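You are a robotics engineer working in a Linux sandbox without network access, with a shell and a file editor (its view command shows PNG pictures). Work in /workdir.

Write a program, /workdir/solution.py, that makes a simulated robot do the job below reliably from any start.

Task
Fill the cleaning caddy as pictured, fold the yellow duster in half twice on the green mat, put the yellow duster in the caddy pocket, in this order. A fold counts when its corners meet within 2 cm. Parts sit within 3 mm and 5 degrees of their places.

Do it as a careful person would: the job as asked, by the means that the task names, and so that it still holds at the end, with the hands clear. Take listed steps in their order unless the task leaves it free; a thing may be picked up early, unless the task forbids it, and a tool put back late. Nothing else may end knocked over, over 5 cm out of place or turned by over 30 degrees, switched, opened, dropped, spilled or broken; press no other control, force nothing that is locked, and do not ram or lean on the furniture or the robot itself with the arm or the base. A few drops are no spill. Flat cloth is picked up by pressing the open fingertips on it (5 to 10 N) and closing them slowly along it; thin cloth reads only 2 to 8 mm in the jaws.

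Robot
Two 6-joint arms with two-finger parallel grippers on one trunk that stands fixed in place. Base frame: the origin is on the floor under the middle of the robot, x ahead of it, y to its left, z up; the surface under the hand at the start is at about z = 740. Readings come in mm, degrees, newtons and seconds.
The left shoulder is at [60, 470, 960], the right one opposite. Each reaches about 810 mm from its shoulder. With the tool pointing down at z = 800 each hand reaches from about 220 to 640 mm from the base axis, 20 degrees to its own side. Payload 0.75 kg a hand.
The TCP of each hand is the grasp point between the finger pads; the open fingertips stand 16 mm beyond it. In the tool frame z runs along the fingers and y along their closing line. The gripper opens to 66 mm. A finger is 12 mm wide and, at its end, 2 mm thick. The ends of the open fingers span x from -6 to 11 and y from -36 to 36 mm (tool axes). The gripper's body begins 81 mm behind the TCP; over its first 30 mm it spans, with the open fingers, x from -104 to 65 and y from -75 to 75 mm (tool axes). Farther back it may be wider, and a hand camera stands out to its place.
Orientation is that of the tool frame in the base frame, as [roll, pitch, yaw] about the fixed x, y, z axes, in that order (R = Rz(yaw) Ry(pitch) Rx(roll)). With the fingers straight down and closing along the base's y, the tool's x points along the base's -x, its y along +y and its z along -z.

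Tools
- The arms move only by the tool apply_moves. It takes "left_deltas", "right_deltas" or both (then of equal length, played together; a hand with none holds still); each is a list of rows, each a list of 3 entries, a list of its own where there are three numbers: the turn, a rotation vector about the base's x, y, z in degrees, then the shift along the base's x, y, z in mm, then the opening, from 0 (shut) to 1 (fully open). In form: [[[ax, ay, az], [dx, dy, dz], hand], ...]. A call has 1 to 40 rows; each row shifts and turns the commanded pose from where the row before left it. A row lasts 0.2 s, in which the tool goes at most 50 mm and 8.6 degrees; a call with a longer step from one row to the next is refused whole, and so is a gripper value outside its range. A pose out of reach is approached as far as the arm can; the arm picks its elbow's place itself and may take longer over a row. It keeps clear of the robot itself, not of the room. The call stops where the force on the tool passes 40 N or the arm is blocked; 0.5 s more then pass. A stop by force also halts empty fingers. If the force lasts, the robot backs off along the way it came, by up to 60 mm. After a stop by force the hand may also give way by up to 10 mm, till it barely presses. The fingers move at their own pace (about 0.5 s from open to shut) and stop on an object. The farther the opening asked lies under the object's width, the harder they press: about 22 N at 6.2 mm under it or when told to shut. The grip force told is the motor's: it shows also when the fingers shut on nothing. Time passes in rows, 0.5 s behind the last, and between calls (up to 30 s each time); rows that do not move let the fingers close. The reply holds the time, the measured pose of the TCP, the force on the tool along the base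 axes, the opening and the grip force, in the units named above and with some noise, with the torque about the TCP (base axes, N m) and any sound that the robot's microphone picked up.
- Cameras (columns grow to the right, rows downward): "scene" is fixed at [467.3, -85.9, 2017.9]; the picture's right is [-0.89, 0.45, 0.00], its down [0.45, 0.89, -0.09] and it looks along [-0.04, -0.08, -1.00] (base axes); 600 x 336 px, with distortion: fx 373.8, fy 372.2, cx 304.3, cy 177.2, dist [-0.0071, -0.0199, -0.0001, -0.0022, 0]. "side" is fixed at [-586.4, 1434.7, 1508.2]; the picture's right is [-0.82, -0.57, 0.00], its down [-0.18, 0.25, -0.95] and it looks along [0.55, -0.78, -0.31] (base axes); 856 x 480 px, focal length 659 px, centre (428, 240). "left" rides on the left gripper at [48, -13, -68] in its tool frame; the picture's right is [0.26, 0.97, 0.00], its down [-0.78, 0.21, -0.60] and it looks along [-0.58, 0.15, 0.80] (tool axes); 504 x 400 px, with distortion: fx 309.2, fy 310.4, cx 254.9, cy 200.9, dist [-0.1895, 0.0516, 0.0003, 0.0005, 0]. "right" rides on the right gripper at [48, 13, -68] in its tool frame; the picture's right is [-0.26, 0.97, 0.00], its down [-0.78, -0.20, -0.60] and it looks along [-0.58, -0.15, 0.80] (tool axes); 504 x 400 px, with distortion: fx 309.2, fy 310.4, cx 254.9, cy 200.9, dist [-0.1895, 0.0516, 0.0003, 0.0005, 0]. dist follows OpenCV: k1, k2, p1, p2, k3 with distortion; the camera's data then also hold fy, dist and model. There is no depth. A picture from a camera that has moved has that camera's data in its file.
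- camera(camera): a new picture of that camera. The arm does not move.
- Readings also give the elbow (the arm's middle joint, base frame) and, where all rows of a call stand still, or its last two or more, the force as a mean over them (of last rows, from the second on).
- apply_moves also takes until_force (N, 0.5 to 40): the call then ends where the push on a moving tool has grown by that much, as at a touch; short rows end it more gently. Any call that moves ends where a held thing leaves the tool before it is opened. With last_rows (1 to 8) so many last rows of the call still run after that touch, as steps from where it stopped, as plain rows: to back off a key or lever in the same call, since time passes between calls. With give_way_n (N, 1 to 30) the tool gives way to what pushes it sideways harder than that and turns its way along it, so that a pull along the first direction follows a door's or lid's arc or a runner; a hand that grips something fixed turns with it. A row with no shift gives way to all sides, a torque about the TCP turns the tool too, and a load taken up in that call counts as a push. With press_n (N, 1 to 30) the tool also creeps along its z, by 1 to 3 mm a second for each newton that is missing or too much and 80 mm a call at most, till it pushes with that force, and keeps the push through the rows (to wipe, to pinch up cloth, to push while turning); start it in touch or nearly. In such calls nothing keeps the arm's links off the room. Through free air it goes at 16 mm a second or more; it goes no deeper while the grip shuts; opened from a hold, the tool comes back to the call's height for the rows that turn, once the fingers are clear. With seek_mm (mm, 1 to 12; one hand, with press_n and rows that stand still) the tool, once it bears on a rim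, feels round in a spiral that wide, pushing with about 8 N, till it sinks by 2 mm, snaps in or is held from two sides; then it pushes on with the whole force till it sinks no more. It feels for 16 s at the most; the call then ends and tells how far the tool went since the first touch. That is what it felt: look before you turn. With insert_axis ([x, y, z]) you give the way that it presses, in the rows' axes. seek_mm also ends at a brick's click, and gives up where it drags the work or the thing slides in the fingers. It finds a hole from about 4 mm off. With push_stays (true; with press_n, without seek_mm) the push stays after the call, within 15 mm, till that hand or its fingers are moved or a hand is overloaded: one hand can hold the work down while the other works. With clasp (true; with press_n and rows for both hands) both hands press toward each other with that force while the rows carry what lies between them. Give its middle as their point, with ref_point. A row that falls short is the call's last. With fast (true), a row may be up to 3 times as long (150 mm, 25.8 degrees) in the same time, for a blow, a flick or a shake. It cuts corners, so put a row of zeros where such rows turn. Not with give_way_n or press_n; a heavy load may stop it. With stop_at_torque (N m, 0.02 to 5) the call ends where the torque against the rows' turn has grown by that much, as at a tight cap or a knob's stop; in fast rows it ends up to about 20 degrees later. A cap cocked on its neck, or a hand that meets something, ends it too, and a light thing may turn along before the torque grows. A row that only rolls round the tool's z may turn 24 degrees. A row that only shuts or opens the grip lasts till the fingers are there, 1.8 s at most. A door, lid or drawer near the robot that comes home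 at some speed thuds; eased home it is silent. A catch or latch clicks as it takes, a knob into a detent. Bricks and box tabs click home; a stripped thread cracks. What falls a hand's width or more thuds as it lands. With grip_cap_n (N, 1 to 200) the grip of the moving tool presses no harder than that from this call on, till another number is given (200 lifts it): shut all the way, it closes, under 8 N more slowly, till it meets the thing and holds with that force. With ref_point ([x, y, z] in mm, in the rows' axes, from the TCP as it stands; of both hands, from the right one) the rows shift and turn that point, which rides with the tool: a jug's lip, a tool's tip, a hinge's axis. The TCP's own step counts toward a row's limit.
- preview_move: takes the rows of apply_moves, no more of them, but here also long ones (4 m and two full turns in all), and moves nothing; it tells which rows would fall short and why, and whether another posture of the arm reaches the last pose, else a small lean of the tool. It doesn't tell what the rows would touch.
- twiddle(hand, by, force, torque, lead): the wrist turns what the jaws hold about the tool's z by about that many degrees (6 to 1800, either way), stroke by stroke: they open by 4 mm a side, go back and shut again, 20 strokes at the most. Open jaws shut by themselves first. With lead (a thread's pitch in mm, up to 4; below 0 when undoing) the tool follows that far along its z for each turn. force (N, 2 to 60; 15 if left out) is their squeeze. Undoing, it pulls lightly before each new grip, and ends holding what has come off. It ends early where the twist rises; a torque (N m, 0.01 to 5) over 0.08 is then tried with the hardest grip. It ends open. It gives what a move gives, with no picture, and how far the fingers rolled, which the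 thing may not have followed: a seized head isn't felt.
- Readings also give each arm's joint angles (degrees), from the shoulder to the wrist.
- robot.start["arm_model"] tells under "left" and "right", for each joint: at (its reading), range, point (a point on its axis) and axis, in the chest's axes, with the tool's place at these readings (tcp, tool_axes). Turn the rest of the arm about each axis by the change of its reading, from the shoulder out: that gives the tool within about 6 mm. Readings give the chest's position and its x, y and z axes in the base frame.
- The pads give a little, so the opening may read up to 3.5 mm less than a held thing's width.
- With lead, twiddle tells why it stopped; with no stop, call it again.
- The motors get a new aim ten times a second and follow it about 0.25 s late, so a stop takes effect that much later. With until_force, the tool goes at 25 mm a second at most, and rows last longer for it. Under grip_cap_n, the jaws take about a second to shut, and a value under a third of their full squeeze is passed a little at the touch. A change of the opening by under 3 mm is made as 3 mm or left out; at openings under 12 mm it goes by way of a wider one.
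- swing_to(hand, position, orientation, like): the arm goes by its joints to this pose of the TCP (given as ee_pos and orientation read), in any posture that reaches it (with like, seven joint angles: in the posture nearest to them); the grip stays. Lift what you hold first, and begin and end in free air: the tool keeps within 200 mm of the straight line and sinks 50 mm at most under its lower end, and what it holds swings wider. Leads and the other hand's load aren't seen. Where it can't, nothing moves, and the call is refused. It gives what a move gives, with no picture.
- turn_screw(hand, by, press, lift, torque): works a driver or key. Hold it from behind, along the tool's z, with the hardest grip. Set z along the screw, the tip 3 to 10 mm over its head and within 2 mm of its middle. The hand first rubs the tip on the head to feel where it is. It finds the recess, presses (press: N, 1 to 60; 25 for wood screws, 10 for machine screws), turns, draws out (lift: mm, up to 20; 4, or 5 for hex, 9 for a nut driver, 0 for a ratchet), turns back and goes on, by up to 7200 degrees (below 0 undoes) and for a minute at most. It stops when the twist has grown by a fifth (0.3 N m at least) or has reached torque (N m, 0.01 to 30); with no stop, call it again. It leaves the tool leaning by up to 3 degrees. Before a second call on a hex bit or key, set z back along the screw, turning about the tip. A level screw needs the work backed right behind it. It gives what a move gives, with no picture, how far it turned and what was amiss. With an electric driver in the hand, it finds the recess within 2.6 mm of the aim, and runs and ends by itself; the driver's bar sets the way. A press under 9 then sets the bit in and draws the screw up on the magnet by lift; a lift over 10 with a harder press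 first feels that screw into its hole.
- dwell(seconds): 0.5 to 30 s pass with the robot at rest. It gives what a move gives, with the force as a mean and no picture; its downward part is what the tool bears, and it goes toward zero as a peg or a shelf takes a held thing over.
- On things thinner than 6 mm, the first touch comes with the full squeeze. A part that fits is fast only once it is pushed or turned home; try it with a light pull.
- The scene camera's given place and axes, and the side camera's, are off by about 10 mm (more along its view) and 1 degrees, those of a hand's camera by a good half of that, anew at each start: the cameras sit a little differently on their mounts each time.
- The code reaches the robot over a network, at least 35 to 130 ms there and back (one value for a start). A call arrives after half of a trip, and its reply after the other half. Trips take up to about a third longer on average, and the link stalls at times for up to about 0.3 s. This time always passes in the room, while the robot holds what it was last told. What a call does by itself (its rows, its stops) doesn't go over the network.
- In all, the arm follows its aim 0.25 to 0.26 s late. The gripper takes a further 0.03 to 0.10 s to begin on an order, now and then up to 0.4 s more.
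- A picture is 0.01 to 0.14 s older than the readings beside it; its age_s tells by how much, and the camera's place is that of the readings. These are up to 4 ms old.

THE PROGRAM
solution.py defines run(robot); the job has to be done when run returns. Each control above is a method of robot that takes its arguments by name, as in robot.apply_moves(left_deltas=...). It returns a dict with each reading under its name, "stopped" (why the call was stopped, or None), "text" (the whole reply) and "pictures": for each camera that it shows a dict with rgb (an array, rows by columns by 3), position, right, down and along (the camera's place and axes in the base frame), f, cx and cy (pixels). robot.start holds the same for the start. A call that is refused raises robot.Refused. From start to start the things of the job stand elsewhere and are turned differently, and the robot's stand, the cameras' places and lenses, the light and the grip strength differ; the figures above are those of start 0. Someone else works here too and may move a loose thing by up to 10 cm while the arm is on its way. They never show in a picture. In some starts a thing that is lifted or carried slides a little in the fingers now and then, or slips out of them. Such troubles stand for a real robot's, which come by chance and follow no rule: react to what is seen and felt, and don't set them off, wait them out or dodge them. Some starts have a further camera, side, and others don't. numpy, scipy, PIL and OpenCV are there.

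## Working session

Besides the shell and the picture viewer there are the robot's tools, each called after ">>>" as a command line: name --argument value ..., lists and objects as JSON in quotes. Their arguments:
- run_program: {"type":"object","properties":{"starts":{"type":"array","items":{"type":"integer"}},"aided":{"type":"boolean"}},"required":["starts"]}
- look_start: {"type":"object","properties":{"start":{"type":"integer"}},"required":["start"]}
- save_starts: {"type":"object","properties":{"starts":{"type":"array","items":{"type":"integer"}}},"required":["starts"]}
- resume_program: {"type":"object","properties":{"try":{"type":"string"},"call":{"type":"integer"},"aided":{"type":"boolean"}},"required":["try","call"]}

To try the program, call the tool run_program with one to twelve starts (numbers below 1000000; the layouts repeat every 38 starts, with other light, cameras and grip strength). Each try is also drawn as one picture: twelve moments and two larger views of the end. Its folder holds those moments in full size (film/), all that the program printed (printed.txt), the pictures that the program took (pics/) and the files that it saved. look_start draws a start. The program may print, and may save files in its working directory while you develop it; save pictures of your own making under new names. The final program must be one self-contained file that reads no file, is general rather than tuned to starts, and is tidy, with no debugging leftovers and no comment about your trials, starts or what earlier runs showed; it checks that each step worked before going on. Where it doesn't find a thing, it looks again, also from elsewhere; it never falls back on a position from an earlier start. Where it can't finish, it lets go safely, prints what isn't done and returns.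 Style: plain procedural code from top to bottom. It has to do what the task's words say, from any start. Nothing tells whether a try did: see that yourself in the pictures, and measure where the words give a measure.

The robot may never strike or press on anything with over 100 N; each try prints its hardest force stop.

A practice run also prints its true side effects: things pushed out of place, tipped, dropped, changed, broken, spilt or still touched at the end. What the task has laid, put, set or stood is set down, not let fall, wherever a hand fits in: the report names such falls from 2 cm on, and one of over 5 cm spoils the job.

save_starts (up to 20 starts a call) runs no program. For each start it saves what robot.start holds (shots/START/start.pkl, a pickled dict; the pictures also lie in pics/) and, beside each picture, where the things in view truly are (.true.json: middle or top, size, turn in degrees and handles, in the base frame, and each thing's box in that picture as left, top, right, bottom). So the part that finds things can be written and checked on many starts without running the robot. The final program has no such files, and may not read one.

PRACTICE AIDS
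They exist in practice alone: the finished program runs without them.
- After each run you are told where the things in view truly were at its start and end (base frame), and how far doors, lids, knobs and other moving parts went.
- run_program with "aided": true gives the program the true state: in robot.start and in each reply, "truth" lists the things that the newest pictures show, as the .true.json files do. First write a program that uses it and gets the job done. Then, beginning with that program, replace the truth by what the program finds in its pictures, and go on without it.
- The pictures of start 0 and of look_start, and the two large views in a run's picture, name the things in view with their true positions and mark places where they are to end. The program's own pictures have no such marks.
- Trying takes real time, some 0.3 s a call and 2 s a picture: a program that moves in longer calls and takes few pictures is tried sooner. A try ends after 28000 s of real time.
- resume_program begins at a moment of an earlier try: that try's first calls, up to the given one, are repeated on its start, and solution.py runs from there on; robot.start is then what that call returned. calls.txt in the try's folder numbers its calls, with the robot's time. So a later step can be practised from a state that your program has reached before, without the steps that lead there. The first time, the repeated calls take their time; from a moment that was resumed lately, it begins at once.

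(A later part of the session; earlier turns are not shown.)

```bash
cd /workdir && cat src/p1_base.py src/p2_calib.py
```

```text
"""Fill the cleaning caddy, fold the duster twice and lay it in the caddy's pocket.

Lengths are in mm and angles in degrees. A pose is a position and a rotation matrix in the base frame.
"""
from functools import cache
from itertools import product

import cv2
import numpy as np
from scipy.spatial import cKDTree
from scipy.spatial.transform import Rotation

# ---------------------------------------------------------------- the robot

HANDS = ('left', 'right')
SHOULDER = {'left': np.array([60., 470., 960.]), 'right': np.array([60., -470., 960.])}
SENSE = {'left': -1, 'right': 1}
UPPER_ARM, FOREARM, WRIST_TO_TCP = np.array([59.55, 0., 300.]), 300., 199.7
JOINT_LOW = np.array([-150., -45., 22., -100., 6., -168.])
JOINT_HIGH = np.array([150., 71.5, 165., 100., 120., 168.])
CAMERA_AT = {'left': np.array([47.3, -12.6, -67.]), 'right': np.array([47.5, 12.6, -68.6])}
CAMERA_TURN = {'left': [-31.155, -23.985, 72.43], 'right': [-25.677, -33.36, 100.8]}
FULL_OPENING = 66.
# The likely size of an arm's errors: its joints (6), its camera's place and turn (3 + 3), its foot's place and lean (3 + 2).
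ERROR_SPREAD = np.array([1., .4, .4, 2.5, 1.5, 2.5, 4, 4, 4, .35, .35, .1, 3.5, 3.5, 1.2, .3, .3])
UP = np.array([0., 0., 1.])
TABLE = 740.


class Trouble(Exception):
    """A step did not work."""


# ---------------------------------------------------------------- geometry

def rot_z(angle):
    c, s = np.cos(np.radians(angle)), np.sin(np.radians(angle))
    return np.array([[c, s, 0 * c], [-s, c, 0 * c], [0 * c, 0 * c, 0 * c + 1]]).T


def rot_y(angle):
    c, s = np.cos(np.radians(angle)), np.sin(np.radians(angle))
    return np.array([[c, 0 * c, -s], [0 * c, 0 * c + 1, 0 * c], [s, 0 * c, c]]).T


def turn(vector):
    return Rotation.from_rotvec(vector, degrees=True).as_matrix()


def turn_of(R):
    return Rotation.from_matrix(R).as_rotvec(degrees=True)


def norm(v):
    return np.sqrt(np.einsum('...i,...i', v, v))


def unit(v):
    return v / np.maximum(norm(v), 1e-9)[..., None]


def heading(v):
    return np.degrees(np.arctan2(v[1], v[0]))


def wrap(angle, period=360.):
    return (angle + period / 2) % period - period / 2


def at_height(p, z):
    return np.array([p[0], p[1], z])


def compose(outer, inner):
    return outer[0] + outer[1] @ inner[0], outer[1] @ inner[1]


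def invert(frame):
    return -frame[0] @ frame[1], frame[1].T


def refine(misfit, x, prior, spread, tolerance, noise):
    """One Gauss-Newton step on x; misfits well beyond the tolerance count for little."""
    now = misfit(x)
    slopes = np.array([(misfit(x + step) - now) * 1e3 for step in np.diag(spread) / 1e3]).reshape(len(x), -1)
    weighted = slopes / (1 + (now / tolerance) ** 2) / noise ** 2
    return x - spread * np.linalg.solve(weighted @ slopes.T + np.eye(len(x)), weighted @ now + (x - prior) / spread)


def tool_frame(towards, tilt=0., roll=0.):
    """Fingers down, leaning by tilt to point towards a heading; with no roll they close across that heading."""
    return rot_z(towards) @ rot_y(180 - tilt) @ rot_z(roll)


def forward(hand, q):
    """The tool's pose at these joint angles."""
    s = SENSE[hand]
    R = rot_z(s * q[0]) @ rot_y(q[1])
    p = SHOULDER[hand] + R @ UPPER_ARM
    R = R @ rot_y(q[2])
    p = p + R[:, 2] * FOREARM
    R = R @ rot_z(s * q[3]) @ rot_y(q[4]) @ rot_z(s * q[5])
    return p + R[:, 2] * WRIST_TO_TCP, R


def inverse(hand, p, R):
    """The joint angles, elbow up, for a pose or a list of poses; the arm is stretched towards a pose out of reach."""
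    s = SENSE[hand]
    x, y, z = (p - R[..., 2] * WRIST_TO_TCP - SHOULDER[hand]).T
    upper, crank = norm(UPPER_ARM), np.arctan2(UPPER_ARM[0], UPPER_ARM[2])
    bend = np.arccos(np.clip((x * x + y * y + z * z - upper ** 2 - FOREARM ** 2) / (2 * upper * FOREARM), -1, 1))
    lean = np.arctan2(np.hypot(x, y), z) - np.arctan2(FOREARM * np.sin(bend), upper + FOREARM * np.cos(bend))
    M = (np.swapaxes(R, -1, -2) @ rot_z(heading((x, y))) @ rot_y(np.degrees(lean + bend))).T
    return np.degrees([s * np.arctan2(y, x), lean - crank, bend + crank, s * np.arctan2(M[1, 2], M[0, 2]),
                       np.arccos(np.clip(M[2, 2], -1, 1)), s * np.arctan2(M[2, 1], -M[2, 0])]).T


def joint_room(hand, p, R):
    """By how many degrees the joints stay inside their comfortable range at this pose; below 0 if they don't."""
    q = inverse(hand, p, R)
    return np.minimum(q - JOINT_LOW, JOINT_HIGH - q).min(-1)


# ---------------------------------------------------------------- moving

def note_readings(bot, reply):
    for hand in HANDS:
        R = Rotation.from_euler('xyz', reply[hand + '_orientation'], degrees=True).as_matrix()
        bot[hand].update(read=inverse(hand, np.array(reply[hand + '_ee_pos']), R), gap=reply[hand + '_opening'],
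                         squeeze=reply[hand + '_grip_force'], force=np.array(reply[hand + '_wrist_force']))
    bot['stopped'] = reply['stopped']


def wake(robot):
    """The program's picture of the robot: for each arm its readings, its last command and its calibration."""
    bot = {'robot': robot, 'gains': {}}
    for hand in HANDS:
        bot[hand] = {'errors': 0 * ERROR_SPREAD, 'grip': 1., 'holds': None, 'load': (), 'width': 0.}
    note_readings(bot, robot.start)
    for hand in HANDS:
        anchor(bot, hand)
    return bot


def friction_leads(q):
    """How far each joint's command leads its reading while it turns backward and forward; the shoulder's load adds to it."""
    upper, fore, tool = np.sin(np.radians([q[1] + 11, q[1] + q[2], q[1] + q[2] + q[4]]))
    return np.array([[-.14, -.35 - 1.35 * upper - .7 * fore - .15 * tool, -.8, -.1, -.2, -.15],
                     [.14, -.05 - .35 * upper - .1 * tool, -.1, .1, .22, .15]])


def anchor(bot, hand):
    """Rows only shift the command, so set it outright, to where the hand is now."""
    arm = bot[hand]
    arm['aim'] = arm['read'] + friction_leads(arm['read']).mean(0)
    p, R = forward(hand, arm['aim'])
    angles = Rotation.from_matrix(R).as_euler('xyz', degrees=True)
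    try:
        note_readings(bot, bot['robot'].swing_to(hand=hand, position=p.tolist(), orientation=angles.tolist(),
                                                 like=np.insert(arm['read'], 2, 0).tolist()))
    except bot['robot'].Refused:
        arm['aim'] = arm['read']


def true_pose(hand, read, errors):
    p, R = forward(hand, read + errors[:6])
    lean = turn([*errors[15:], 0])
    return SHOULDER[hand] + errors[12:15] + lean @ (p - SHOULDER[hand]), lean @ R


def reading_for(hand, p, R, errors):
    lean = turn([*errors[15:], 0])
    return inverse(hand, SHOULDER[hand] + (p - SHOULDER[hand] - errors[12:15]) @ lean, lean.T @ R) - errors[:6]


def pose(bot, hand):
    return true_pose(hand, bot[hand]['read'], bot[hand]['errors'])


def joints(bot, hand):
    """The joint angles that would put a faultless arm's tool where this one's is."""
    return inverse(hand, *pose(bot, hand))


def steps(count):
    """Fractions of a way that start and end gently."""
    t = np.arange(1, count + 1) / count
    return t - .6 * np.sin(2 * np.pi * t) / (2 * np.pi)


def line(hand, start, end, pace=25.):
    """Joint angles, one set a row, along the straight way between two poses."""
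    (p, R), (p_end, R_end) = start, end
    spin = turn_of(R_end @ R.T)
    count = int(max(1, np.ceil(max(norm(p_end - p) / pace, norm(spin) / 5))))
    return [inverse(hand, p + (p_end - p) * t, turn(spin * t) @ R) for t in steps(count)]


def arc(hand, q, q_end, pace=28.):
    """Joint angles, one set a row, turning all joints evenly."""
    poses = [forward(hand, q + (q_end - q) * t) for t in np.linspace(0, 1, 7)]
    length = sum(norm(b[0] - a[0]) for a, b in zip(poses, poses[1:]))
    angle = sum(norm(turn_of(b[1] @ a[1].T)) for a, b in zip(poses, poses[1:]))
    return [q + (q_end - q) * t for t in steps(int(max(1, np.ceil(max(length / pace, angle / 12)))))]


def aims_for(hand, arm, path):
    """The commands that make the soft, sticking joints follow a path."""
    at, aim, aims = arm['read'].copy(), arm['aim'].copy(), []
    for q in path:
        wanted = reading_for(hand, *forward(hand, q), arm['errors'])
        moves, leads = np.abs(wanted - at) > .04, friction_leads(wanted)
        aim[moves] = (wanted + np.where(wanted > at, leads[1], leads[0]))[moves]
        at[moves] = wanted[moves]
        aims.append(aim.copy())
    return aims


def row_between(hand, q, q_next, grip):
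    (p, R), (p_next, R_next) = forward(hand, q), forward(hand, q_next)
    return [turn_of(R_next @ R.T).tolist(), (p_next - p).tolist(), float(grip)]


def astray(arm):
    """Whether an arm's joints are farther from their command than friction and a touch explain."""
    lead, leads = arm['aim'] - arm['read'], friction_leads(arm['read'])
    return np.max(np.maximum(lead - leads[1], leads[0] - lead) / [1, 1, 1, 2, 2, 2]) > 3


def play(bot, aims, grips=None):
    """Send lists of commanded joint angles, and of openings, to one or both arms."""
    count = max(len(a) for a in aims.values())
    rows, last = {hand: [] for hand in aims}, {hand: bot[hand]['aim'] for hand in aims}
    for i in range(count):
        goal = {hand: aims[hand][min(i, len(aims[hand]) - 1)] for hand in aims}
        whole = [row_between(hand, last[hand], goal[hand], 0) for hand in aims]
        parts = int(max(1, np.ceil(max(max(norm(spin) / 8, norm(shift) / 46) for spin, shift, _ in whole))))
        for hand in aims:
            if grips and hand in grips:
                bot[hand]['grip'] = grips[hand][min(i, len(grips[hand]) - 1)]
            between = np.linspace(last[hand], goal[hand], parts + 1)
            rows[hand] += [row_between(hand, a, b, bot[hand]['grip']) for a, b in zip(between, between[1:])]
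        last = goal
    for hand in aims:
        bot[hand]['aim'] = last[hand]
    for first in range(0, len(rows[hand]), 40):
        deltas = {hand + '_deltas': rows[hand][first:first + 40] for hand in aims}
        note_readings(bot, bot['robot'].apply_moves(**deltas))
        if bot['stopped']:
            break
    lost = [hand for hand in aims if bot['stopped'] or astray(bot[hand])]
    short = any(norm(forward(hand, last[hand])[0] - forward(hand, bot[hand]['read'])[0]) > 25 for hand in lost)
    reason = bot['stopped'] or short and 'an arm fell short of its goal'
    for hand in lost:
        say('   anchor', hand, bot[hand]['aim'] - bot[hand]['read'])  # DEV
        anchor(bot, hand)
    if reason:
        raise Trouble(reason)


def follow(bot, paths, grips=None):
    """Lead one or both arms along paths of joint angles."""
    play(bot, {hand: aims_for(hand, bot[hand], paths[hand]) for hand in paths}, grips)


def move(bot, hand, p, R, pace=25.):
    follow(bot, {hand: line(hand, pose(bot, hand), (p, R), pace)})


def settle(bot, hand, p, R, within, tries=3):
    """Nudge the joints until the tool is truly at this pose."""
    arm = bot[hand]
    for _ in range(tries):
        if norm(pose(bot, hand)[0] - p) < within:
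            return
        off = reading_for(hand, p, R, arm['errors']) - arm['read']
        lead, leads = arm['aim'] - arm['read'], friction_leads(arm['read'])
        lead = np.where(off > 0, np.maximum(lead, leads[1] - .1), np.minimum(lead, leads[0] + .1))
        play(bot, {hand: [np.where(np.abs(off) > [.05, .05, .08, .12, .12, .3], arm['read'] + off + lead, arm['aim'])]})


def set_grip(bot, hand, gap, rows=1):
    grips = np.linspace(bot[hand]['grip'], np.clip(gap / FULL_OPENING, 0, 1), rows + 1)[1:]
    play(bot, {hand: [bot[hand]['aim']] * rows}, {hand: grips})


# ---------------------------------------------------------------- seeing

def camera_pose(hand, read, errors):
    p, R = true_pose(hand, read, errors)
    return p + R @ (CAMERA_AT[hand] + errors[6:9]), R @ turn(errors[9:12]) @ turn(CAMERA_TURN[hand])


def place_camera(view, errors):
    p, R = true_pose(view['camera'], view['read'], errors)
    view['p'], view['R'] = camera_pose(view['camera'], view['read'], errors)
    view['mount'] = ((view['p'] - p) @ R, R.T @ view['R'])


def view_of(bot, camera, picture):
    axes = np.array([picture['right'], picture['down'], picture['along']], float).T
    rgb = cv2.GaussianBlur(picture['rgb'].astype(np.float32), (0, 0), .7) * bot['gains'].get(camera, 1)
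    view = {'camera': camera, 'rgb': rgb,
            'p': np.array(picture['position'], float), 'R': Rotation.from_matrix(axes).as_matrix(),
            'f': np.array([picture['f'], picture.get('fy', picture['f'])]),
            'c': np.array([picture['cx'], picture['cy']]), 'dist': np.array(picture.get('dist', np.zeros(5)), float)}
    if camera in HANDS:
        R = view['R'] @ turn(CAMERA_TURN[camera]).T
        view['read'] = inverse(camera, view['p'] - R @ CAMERA_AT[camera], R)
        view['gap'] = bot[camera]['gap']
        place_camera(view, bot[camera]['errors'])
    elif camera in bot:
        view['p'], view['R'] = bot[camera]
    return view


def look(bot, camera):
    return view_of(bot, camera, bot['robot'].camera(camera=camera)['pictures'][camera])


def project(view, points):
    """Pixels of points in the base frame; points far outside the view land far outside the picture."""
    local = (points - view['p']) @ view['R']
    x, y = (local[..., i] / np.maximum(local[..., 2], 1e-3) for i in (0, 1))
    r2 = np.minimum(x * x + y * y, 2.5)
    k1, k2, p1, p2, k3 = view['dist']
    gain = 1 + r2 * (k1 + r2 * (k2 + r2 * k3))
    bent = np.stack([x * gain + 2 * p1 * x * y + p2 * (r2 + 2 * x * x),
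                     y * gain + 2 * p2 * x * y + p1 * (r2 + 2 * y * y)], -1)
    return np.clip(bent * view['f'] + view['c'], -1e4, 1e4)


def rays(view, pixels):
    """Directions of pixels in the camera's axes."""
    K = np.array([[view['f'][0], 0, view['c'][0]], [0, view['f'][1], view['c'][1]], [0, 0, 1]])
    flat = cv2.undistortPointsIter(np.asarray(pixels, float).reshape(-1, 1, 2), K, view['dist'], None, None,
                                   (cv2.TERM_CRITERIA_COUNT, 20, 0))[:, 0]
    return np.c_[flat, np.ones(len(flat))]


def on_level(p, directions, z):
    return p + directions * ((z - p[2]) / np.minimum(directions[..., 2], -1e-3))[..., None]


def sample(image, pixels, outside=0.):
    """Values of an image at pixels of any shape."""
    flat = pixels.reshape(-1, 2).astype(np.float32)
    padded = np.concatenate([flat, np.zeros((-len(flat) % 1024, 2), np.float32)]).reshape(-1, 1024, 2)
    values = cv2.remap(image, padded, None, cv2.INTER_LINEAR, borderValue=(outside,) * 4)
    return values.reshape((-1,) + image.shape[2:])[:len(flat)].reshape(pixels.shape[:-1] + image.shape[2:])


# ---------------------------------------------------------------- the mat, and calibrating the arms on it

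MAT_HALF, MAT_TOP = np.array([180., 190.]), TABLE + 2
MAT_COLOUR = np.array([.59, 1., .70])


def ratios(rgb):
    return (rgb[..., 0] + 1) / (rgb[..., 1] + 1), (rgb[..., 2] + 1) / (rgb[..., 1] + 1)


def is_mat(rgb):
    red, blue = ratios(rgb)
    return (red > .35) & (red < .8) & (blue > .5) & (blue < .9) & (rgb[..., 1] > 35)


def is_duster(rgb):
    red, blue = ratios(rgb)
    return (red > 1.05) & (red < 1.6) & (blue < .42) & (rgb[..., 0] > 60)


def is_wood(rgb):
    red, blue = ratios(rgb)
    return (red > 1.1) & (red < 1.5) & (blue > .45) & (blue < .82) & (rgb[..., 0] > 60)


def ground(low, high, step, z):
    """A level grid of points."""
    x, y = np.meshgrid(np.arange(low[0], high[0], step), np.arange(low[1], high[1], step), indexing='ij')
    return np.stack([x, y, np.full_like(x, z, dtype=float)], -1)


def find_mat(views):
    """The mat's middle and turn (x, y, angle), to a centimetre or two, or None."""
    grid = ground((100, -600), (900, 500), 5., MAT_TOP)
    votes = np.zeros(grid.shape[:2], np.float32)
    for view in views:
        rgb = sample(view['rgb'], project(view, grid))
        votes += 1. * (is_mat(rgb) | is_duster(rgb)) - is_wood(rgb)
    votes = np.sign(votes)
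    around = ground((-300, -300), (301, 301), 5., 0)
    best = (0, None)
    for angle in range(-30, 31, 3):
        outside = np.max(np.abs(around @ rot_z(angle))[..., :2] - MAT_HALF, -1)
        kernel = (1. * (outside < 0) - ((outside > 0) & (outside < 35))).astype(np.float32)
        score = cv2.filter2D(votes, -1, kernel, borderType=cv2.BORDER_CONSTANT) / np.sum(outside < 0)
        if score.max() > max(best[0], .7):
            best = (score.max(), np.r_[grid[np.unravel_index(score.argmax(), score.shape)][:2], angle])
    return best[1]


def mat_outline(view):
    """Rays to where the mat meets the table in a picture, and rays to points just outside these."""
    rgb = view['rgb']
    green = rgb[..., 1] - rgb[..., 0]
    mask = cv2.morphologyEx(is_mat(rgb).astype(np.uint8), cv2.MORPH_OPEN, np.ones((3, 3)))
    contours = cv2.findContours(mask, cv2.RETR_LIST, cv2.CHAIN_APPROX_NONE)[0]
    pixels = np.concatenate([np.ones((1, 2))] + [c[::3, 0] for c in contours if len(c) > 60])
    smooth = cv2.GaussianBlur(green, (0, 0), 2)
    out = -unit(sample(np.dstack([cv2.Sobel(smooth, -1, 1, 0), cv2.Sobel(smooth, -1, 0, 1)]), pixels))
    across = np.arange(-4, 5.1, .5)
    colours = sample(rgb, pixels[:, None] + out[:, None] * across[:, None])
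    good = is_mat(colours[:, 1]) & is_mat(colours[:, 3]) & is_wood(colours[:, -1]) & is_wood(colours[:, -3])
    profile = colours[..., 1] - colours[..., 0]
    share = (profile - profile[:, -2:-1]) / np.maximum(profile[:, 1:2] - profile[:, -2:-1], 1)
    pixels = pixels + out * (across[0] - .25 + .5 * np.clip(share, 0, 1).sum(1))[:, None]
    return rays(view, pixels)[good], rays(view, pixels + out)[good]


def mat_misfit(p, R, outline, mat, sides=None):
    """How far, as an angle seen from a camera, the outline lies from the mat's sides; and which sides these are."""
    frame, middle = rot_z(mat[2]), np.r_[mat[:2], 0]
    normals = np.array([[1., 0], [0, 1], [-1, 0], [0, -1]])
    p, R = (p - middle) @ frame, frame.T @ R
    points = on_level(p, outline[0] @ R.T, MAT_TOP)
    if sides is None:
        outward = on_level(p, outline[1] @ R.T, MAT_TOP) - points
        beyond = points[:, :2] @ normals.T - np.tile(MAT_HALF, 2)
        sides = np.argmin(np.abs(beyond) + 300 * (unit(outward[:, :2]) @ normals.T < .3), 1)
    half = MAT_HALF[sides % 2]
    sees_flank = normals[sides] @ p[:2] > half
    points = on_level(p, outline[0] @ R.T, np.where(sees_flank, TABLE, MAT_TOP))
    return (np.sum(points[:, :2] * normals[sides], 1) - half) / norm(points - p), sides


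def calibrate(bot, views, mat):
    """Fit both arms' joint and camera errors, and the mat's place, to the mat's outline in the hands' pictures."""
    outlines = [mat_outline(view) for view in views]
    spread = np.r_[ERROR_SPREAD, ERROR_SPREAD, 50, 50, 5]
    prior = np.r_[0 * ERROR_SPREAD, 0 * ERROR_SPREAD, mat]
    x = np.r_[bot['left']['errors'], bot['right']['errors'], mat]

    def misfits(x, sides):
        found = []
        for view, outline, side in zip(views, outlines, sides):
            errors = x[:-3].reshape(2, -1)[HANDS.index(view['camera'])]
            found.append(mat_misfit(*camera_pose(view['camera'], view['read'], errors), outline, x[-3:], side))
        return np.concatenate([f[0] for f in found]) * 310, [f[1] for f in found]

    for tolerance in (20, 15, 10, 7, 5, 3, 2, 1.5, 1, 1, .7, .7, .7):
        sides = misfits(x, [None] * len(views))[1]
        x = refine(lambda x: misfits(x, sides)[0], x, prior, spread, tolerance, 1.)
    (bot['left']['errors'], bot['right']['errors']), bot['mat'] = x[:-3].reshape(2, -1), x[-3:]
    for view in views:
        place_camera(view, bot[view['camera']]['errors'])
    return np.abs(misfits(x, sides)[0])


def balance_colours(bot, views):
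    """Take each camera's colour cast off its pictures, these and all later ones, going by the mat's green."""
    for camera in {view['camera'] for view in views}:
        mine = [view for view in views if view['camera'] == camera]
        green = np.concatenate([view['rgb'][is_mat(view['rgb'])] for view in mine])
        gains = np.float32(MAT_COLOUR / np.median(green / green[:, 1:2], 0))
        bot['gains'][camera] = bot['gains'].get(camera, 1) * gains
        for view in mine:
            view['rgb'] *= gains


def align_scene_camera(bot, view):
    """Correct the scene camera's given pose so that it sees the mat where the hands found it."""
    outline, x, spread = mat_outline(view), np.zeros(6), np.array([10., 10, 15, 1, 1, 1])

    def misfits(x, sides=None):
        return mat_misfit(view['p'] + x[:3], turn(x[3:]) @ view['R'], outline, bot['mat'], sides)

    for tolerance in (20, 10, 5, 3, 2, 1, .7, .5, .5):
        sides = misfits(x)[1]
        x = refine(lambda x: misfits(x, sides)[0] * view['f'][0], x, np.zeros(6), spread, tolerance, .7)
    bot['scene'] = view['p'], view['R'] = view['p'] + x[:3], turn(x[3:]) @ view['R']
```

```bash
cd /workdir && cat src/p7_find.py src/x_log.py
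```

```text
# ---------------------------------------------------------------- looking for things

def middle_of(name, where):
    return where[0] + where[1][:, 2] * height_of(PARTS[name]) / 2


def is_standing(where):
    return where[1][2, 2] > .7


def other_parts(bot, name):
    return [s for other, where in bot['parts'].items() if other != name for s in part_solids(other, *where)]


def travel(bot, hand, goal, solids, gap=None, rest=0):
    """Take a hand to a pose by a free way, set its opening on the way, and let it rest for some rows."""
    path = route(bot, hand, *goal, solids)
    follow(bot, {hand: path + path[-1:] * rest}, None if gap is None else {hand: [min(gap / FULL_OPENING, 1)]})


def make_way(bot, hand, solids):
    """Park the other hand, unless it is parked."""
    other = HANDS[hand == 'left']
    if norm(pose(bot, other)[0] - parking_pose(other)[0]) > 50:
        park(bot, [other], solids)


def inspect(bot, hand, target, R, distance, solids, blockers=()):
    """A picture of a target, with the tool turned about like R, from a pose that is safe and has it in sight."""
    options = sorted((abs(lean) / 15 + abs(swing) / 25 + 6 * (farther - 1), lean, swing, farther)
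                     for lean in range(-48, 49, 12) for swing in range(-60, 61, 20) for farther in (1, 1.2, 1.45, 1.8))
    best = (-np.inf, None)
    for _, lean, swing, farther in options:
        p, turned = viewpoint(hand, target, distance * farther, rot_z(swing) @ R @ rot_y(lean))
        eye = p + turned @ CAMERA_AT[hand]
        if joint_room(hand, p, turned) > 3 and unit(eye - target)[2] > .55:
            sight = np.linspace(target - 15 * UP, eye, 20)[2:]
            free = clearance(hand, p, turned, FULL_OPENING, solids)
            merit = min(free, distance_to(blockers, sight).min() + 5) if free > 10 else -np.inf
            best = max(best, (merit, (p, turned)), key=lambda option: option[0])
            if merit > 20:
                break
    if best[1] is None:
        raise Trouble('there is no place to look from')
    make_way(bot, hand, solids)
    travel(bot, hand, best[1], solids, gap=FULL_OPENING, rest=2)
    return look(bot, hand)


def facing(hand, target, tilt=0., roll=0.):
    return tool_frame(heading(target - SHOULDER[hand]), tilt, roll)


def on_ground(bot, points):
    """These points at the height of what lies under them: the table, the mat, the duster or the caddy."""
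    known = bot['ground'][0]
    distance, nearest = cKDTree(known[:, :2]).query(points[:, :2])
    z = np.where(distance < 15, known[nearest, 2], TABLE)
    local = ((points - bot['caddy'][0]) @ bot['caddy'][1])[:, :2]
    z[np.all(np.abs(local) < CADDY_HALF, 1)] = TABLE + CADDY_HEIGHT
    z[np.all(np.abs(local - POCKET[:2]) < POCKET_HALF, 1)] = TABLE + CADDY_HEIGHT + POCKET[2]
    return np.c_[points[:, :2], z]


def pin_down(bot, name, views, where):
    """How well pictures bear out a part at rest near a rough pose, from 0 to 1, and its exact pose."""
    p, R = where
    p = at_height(p, on_ground(bot, middle_of(name, where)[None])[0, 2] + lift_of(name, R))
    spread = [8, 8, .5, .7, .7, 10 * ('size' in PARTS[name])] if is_standing(where) else [8, 8, 1.5, 2, 2, 10]
    p, R, in_sight, share = fit_part(name, views, p, R, other_parts(bot, name), spread)
    score = part_score(name, views, p[None], R)[0]
    say('   pin', name, p, 'n %d share %.2f score %.2f' % (in_sight, share, score), truth_off(bot, name, middle_of(name, (p, R))))  # DEV
    return share * (in_sight > 20 and score > .15), (p, R)


def seek_part(bot, name, views, low, high, turns):
    """Search pictures for a part in an area, and note its pose if it is there."""
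    score, p, R = search_part(name, views, on_ground(bot, ground(low, high, 5., 0).reshape(-1, 3)), turns)
    share, where = pin_down(bot, name, views, (p, R)) if score > .15 else (0, None)
    if share > .55:
        bot['parts'][name] = where
    return share > .55


def survey(bot):
    """Look over the left part of the table, from more and more places, until all parts are found."""
    solids, views = unexplored(bot), []
    low, high = bot['mat'][:2] + [-260, -200], bot['mat'][:2] + [400, 660]
    for spots in (((-110, 400), (-110, 230), (30, 270), (190, 300), (170, 420), (20, 420)),
                  ((240, 280), (50, 150), (-100, 60), (50, 530))):
        for spot in spots:
            target = at_height(bot['mat'][:2] + spot, TABLE + 40)
            views.append(inspect(bot, 'left', target, facing('left', target), 330, solids))
        for name in PARTS:
            if name not in bot['parts']:
                seek_part(bot, name, views, low, high, standing_turns(name))
        if len(bot['parts']) == len(PARTS):
            return


def find_again(bot, name):
    """Look for a part, standing or lying, all over the table, beginning where it was last."""
    last = bot['last seen'].get(name, bot['mat'] + [0, 300, 0])
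    spots = ground((330, -720), (700, 560), 140., TABLE + 20).reshape(-1, 3)
    spots = [at_height(last, TABLE + 20)] + sorted(spots, key=lambda spot: norm((spot - last)[:2]))
    solids = obstacles(bot) + unexplored(bot)
    for spot in spots:
        hand = HANDS[int(spot[1] < -40)]
        try:
            views = [inspect(bot, hand, spot, facing(hand, spot, 0, roll), 300, solids) for roll in (-40, 40)]
        except Trouble:
            continue
        for turns in (standing_turns(name) + lying_turns(name), standing_turns(name)):
            if seek_part(bot, name, views, spot[:2] - 150, spot[:2] + 150, turns):
                return
    raise Trouble(f'the {name} cannot be found')


def note_caddy(bot, caddy):
    bot['caddy'] = caddy
    bot['parts'].update({name: seat(caddy, name) for name in bot['filled']})


def find_caddy(bot):
    """Find the caddy in the scene camera's picture, and with an empty right hand take a closer look."""
    park(bot, HANDS, unexplored(bot))
    scene = look(bot, 'scene')
    score, caddy = search_caddy(scene, bot['filled'])
    if score < .3:
        raise Trouble('the caddy cannot be found')
    caddy = fit_caddy([scene], caddy, bot['filled'], reaches=(3, 2))[:2]
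    say('caddy score %.2f' % score, caddy[0], truth_off(bot, 'cleaning caddy', caddy[0]))  # DEV
    if not bot['right']['holds']:
        target = caddy[0] + caddy[1] @ [0, 95, 0]
        views = [inspect(bot, 'right', target, facing('right', target, 10, roll), 250, unexplored(bot)) for roll in (-50, 50)]
        blockers = [s for name in bot['filled'] for s in part_solids(name, *seat(caddy, name))]
        *caddy, in_sight, share = fit_caddy(views, caddy, bot['filled'], blockers)
        say('caddy', caddy[0], in_sight, share, truth_off(bot, 'cleaning caddy', caddy[0]))  # DEV
    note_caddy(bot, tuple(caddy))


def check_caddy(bot, view):
    """Update the caddy's pose from the right hand's picture; false if that shows the caddy to be elsewhere."""
    name, best = bot['right']['holds'], (0, None)
    blockers = other_parts(bot, name) + (part_solids(name, *compose(pose(bot, 'right'), bot['right']['held'])) if name else [])
    for reaches in ((6, 4, 3, 2), (16, 11, 7, 4, 3, 2)):
        p, R, in_sight, share = fit_caddy([view], bot['caddy'], bot['filled'], blockers, (3, 3, .7, .1, .1, .7), reaches)
        say('   caddy', p - bot['caddy'][0], 'n %d share %.2f' % (in_sight, share))  # DEV
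        if in_sight < 25:
            return True
        best = max(best, (share, (p, R)), key=lambda fit: fit[0])
        if share > .8:
            break
    if best[0] > .55:
        note_caddy(bot, best[1])
    return best[0] > .55


def get_bearings(bot):
    """Calibrate the arms and the cameras, and find the mat, the leaflet, the caddy and the parts."""
    bot.update({'leaflet': behind_mat(np.array([400., 0, 0])), 'parts': {}, 'filled': [], 'last seen': {}})
    park(bot, HANDS, unexplored(bot))
    TAG[0] = 'scene'  # DEV
    scene = look(bot, 'scene')
    bot['mat'] = find_mat([scene])
    bot['leaflet'], views = behind_mat(bot['mat']), []
    TAG[0] = 'mat'  # DEV
    for hand in HANDS:
        target = at_height(bot['mat'], MAT_TOP) + [-30, -SENSE[hand] * 50, 0]
        for p, R in most_varied(hand, viewpoints(hand, target, (300, 460), unexplored(bot), .75), 10):
            views.append(look_from(bot, hand, p, R, unexplored(bot)))
        park(bot, [hand], unexplored(bot))
    balance_colours(bot, views + [scene])
    misfit = calibrate(bot, views, bot['mat'])
    align_scene_camera(bot, scene)
    find_ground(bot, scene)
    bot['leaflet'] = fit_leaflet(views + [scene], fit_leaflet([scene], behind_mat(bot['mat'])))
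    say('cal %.2f' % np.median(misfit), bot['mat'], 'leaflet', bot['leaflet'][0])  # DEV
    TAG[0] = 'caddy'  # DEV
    find_caddy(bot)
    TAG[0] = 'survey'  # DEV
    survey(bot)


# ---- development harness (not part of the final program)
import pickle, traceback, time
LOG = []
TRUTH = {}
LIMIT = [1500]
np.set_printoptions(precision=1, suppress=True, linewidth=200)


class Spy:
    def __init__(self, robot):
        self.robot, self.start, self.Refused, self.clock, self.n = robot, robot.start, robot.Refused, 0, 0
        TRUTH.update({t['name']: t for t in robot.start.get('truth', [])})

    def __getattr__(self, name):
        def call(**kw):
            if self.clock > LIMIT[0]:
                raise SystemError('time cap')
            r = getattr(self.robot, name)(**kw)
            self.n += 1
            for t in r.get('truth', []):
                o = TRUTH.get(t['name'])
                if o and 'centre' in t and t['name'] in (*PARTS, 'cleaning caddy', 'yellow duster') and BOT and t['name'] not in TAG[0]:
                    if norm(np.subtract(t['centre'], o['centre'])) > 4:
                        say('!! MOVED', t['name'], o['centre'], t['centre'], t.get('tilt'), 'during', name, TAG[0])
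            TRUTH.update({t['name']: t for t in r.get('truth', [])})
            self.clock = r.get('clock', self.clock)
            e = dict(call=name, n=self.n, kw=kw, reply={k: v for k, v in r.items() if k != 'text'}, clock=self.clock, tag=TAG[0])
            if BOT:
                e['bot'] = {h: {k: np.copy(v) for k, v in BOT[0][h].items() if k in ('aim', 'errors', 'gap', 'lead')} for h in HANDS}
                e['mat'] = BOT[0].get('mat')
                e['state'] = pickle.dumps({k: v for k, v in BOT[0].items() if k not in ('robot', 'ground')})
            LOG.append(e)
            return r
        return call


TAG, BOT, OFFSET = [''], [], [0]
import os
START = int(os.getcwd().split('start')[-1].split('_')[0]) if 'start' in os.getcwd() else -1


def say(*a):
    with open('say.txt', 'a') as f:
        print('[%d %.0fs]' % (BOT[0]['robot'].n, BOT[0]['robot'].clock), *a, file=f)


def run(robot):
    bot = wake(Spy(robot))
    BOT.append(bot)
    try:
        experiment(bot)
    except Exception:
        say(traceback.format_exc())
        print(traceback.format_exc()[-100:])
    finally:
        pickle.dump({k: v for k, v in bot.items() if k != 'robot'}, open('bot.pkl', 'wb'))
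        pickle.dump(LOG, open('log.pkl', 'wb'))


def truth_off(bot, name, p):
    if name not in TRUTH or 'green mat' not in TRUTH:
        return ''
    c = at_height(bot['mat'], 0) + rot_z(bot['mat'][2]) @ (np.array(TRUTH[name]['centre'], float) - at_height(TRUTH['green mat']['top'], 0))
    return 'TRUTH %s tilt %s' % (np.round((p - c)[:2], 1), TRUTH[name].get('tilt'))


def truth_of(name):
    t = TRUTH.get(name)
    return t and (t['centre'], t.get('tilt'), 'caddy', TRUTH['cleaning caddy']['centre'])


def load_state(bot, run, call):
    entry = [e for e in pickle.load(open(f'/workdir/runs/{run}/log.pkl', 'rb')) if e['n'] == call][0]
    old = pickle.load(open(f'/workdir/runs/{run}/bot.pkl', 'rb'))
    bot.update(pickle.loads(entry['state']))
    if 'ground' in old:
        bot['ground'] = old['ground']
    note_readings(bot, bot['robot'].start)
    bot['robot'].n = call


def cal_point(bot, c):
    return at_height(bot['mat'], 0) + rot_z(bot['mat'][2]) @ (np.array(c, float) - at_height(TRUTH['green mat']['top'], 0))


def true_corners(bot):
    return np.array([cal_point(bot, c) for c in TRUTH['yellow duster']['own_corners']])


def quick_bearings(bot):
    """calibration (cached by start number); parts and caddy from the truth"""
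    import glob
    bot.update({'leaflet': behind_mat(np.array([400., 0, 0])), 'parts': {}, 'filled': [], 'last seen': {}})
    park(bot, HANDS, unexplored(bot))
    scene = look(bot, 'scene')
    old = [pickle.load(open(f, 'rb')) for f in sorted(glob.glob(f'/workdir/runs/*_start{START}/bot.pkl')) if f.split('/')[3] >= '015']
    old = [o for o in old if 'ground' in o]
    if old:
        for k in ('mat', 'gains', 'scene', 'leaflet', 'ground'):
            bot[k] = old[0][k]
        for h in HANDS:
            bot[h]['errors'] = old[0][h]['errors']
    else:
        bot['mat'] = find_mat([scene])
        bot['leaflet'], views = behind_mat(bot['mat']), []
        TAG[0] = 'mat'
        for hand in HANDS:
            target = at_height(bot['mat'], MAT_TOP) + [-30, -SENSE[hand] * 50, 0]
            for p, R in most_varied(hand, viewpoints(hand, target, (300, 460), unexplored(bot), .75), 10):
                views.append(look_from(bot, hand, p, R, unexplored(bot)))
            park(bot, [hand], unexplored(bot))
        balance_colours(bot, views + [scene])
        calibrate(bot, views, bot['mat'])
        align_scene_camera(bot, scene)
        find_ground(bot, scene)
        bot['leaflet'] = fit_leaflet(views + [scene], fit_leaflet([scene], behind_mat(bot['mat'])))
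    k = TRUTH['cleaning caddy']
    bot['caddy'] = (cal_point(bot, k['centre']) + [0, 0, 13], rot_z(k['yaw'] + bot['mat'][2]))
    bot['parts'] = {n: (at_height(cal_point(bot, TRUTH[n]['centre']), TRUTH[n]['foot_top_z'][0]), rot_z(TRUTH[n]['yaw'] * ('size' in PARTS[n])))
                    for n in PARTS if n in TRUTH}


def tell(bot, what):
    C = true_corners(bot)
    f = lambda a: '(' + ' '.join('%.0f' % x for x in a) + ')'
    say(what, *[f(c) for c in C], 'top %.0f open %.2f' % (TRUTH['yellow duster']['top_z'], TRUTH['yellow duster']['lies_open']),
        *[h[0] + f(tip_of(bot, h)) + ' g%.1f F%.0f' % (bot[h]['gap'], bot[h]['force'][2]) for h in HANDS if tip_of(bot, h)[2] < 950])


def corner_report(bot):
    if 'yellow duster' not in TRUTH or 'green mat' not in TRUTH:
        return ''
    T = true_corners(bot)
    out = unit(at_height(T.mean(0) - cal_point(bot, TRUTH['yellow duster']['centre']), 0))
    D = (T[[3, 2, 1]] - T[0]) @ rot_z(heading(out) + 45)
    worst = max(norm(a - b) for a in T for b in T)
    pairs = 'pairs %.0f %.0f' % (norm(T[0] - T[3]), norm(T[1] - T[2]))
    return pairs if worst > 200 else '%s %s z%.0f max %.0f' % (D[:, 0].round().astype(int), -D[:, 1].round().astype(int), T[:, 2].max(), worst)


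def fold_report(bot):
    T = true_corners(bot)
    F = rot_z(heading(T[0] - T[1]) - 90)
    return '%s %s' % (((T[3] - T[0]) @ F)[:2].round().astype(int), ((T[2] - T[1]) @ F)[:2].round().astype(int))
```

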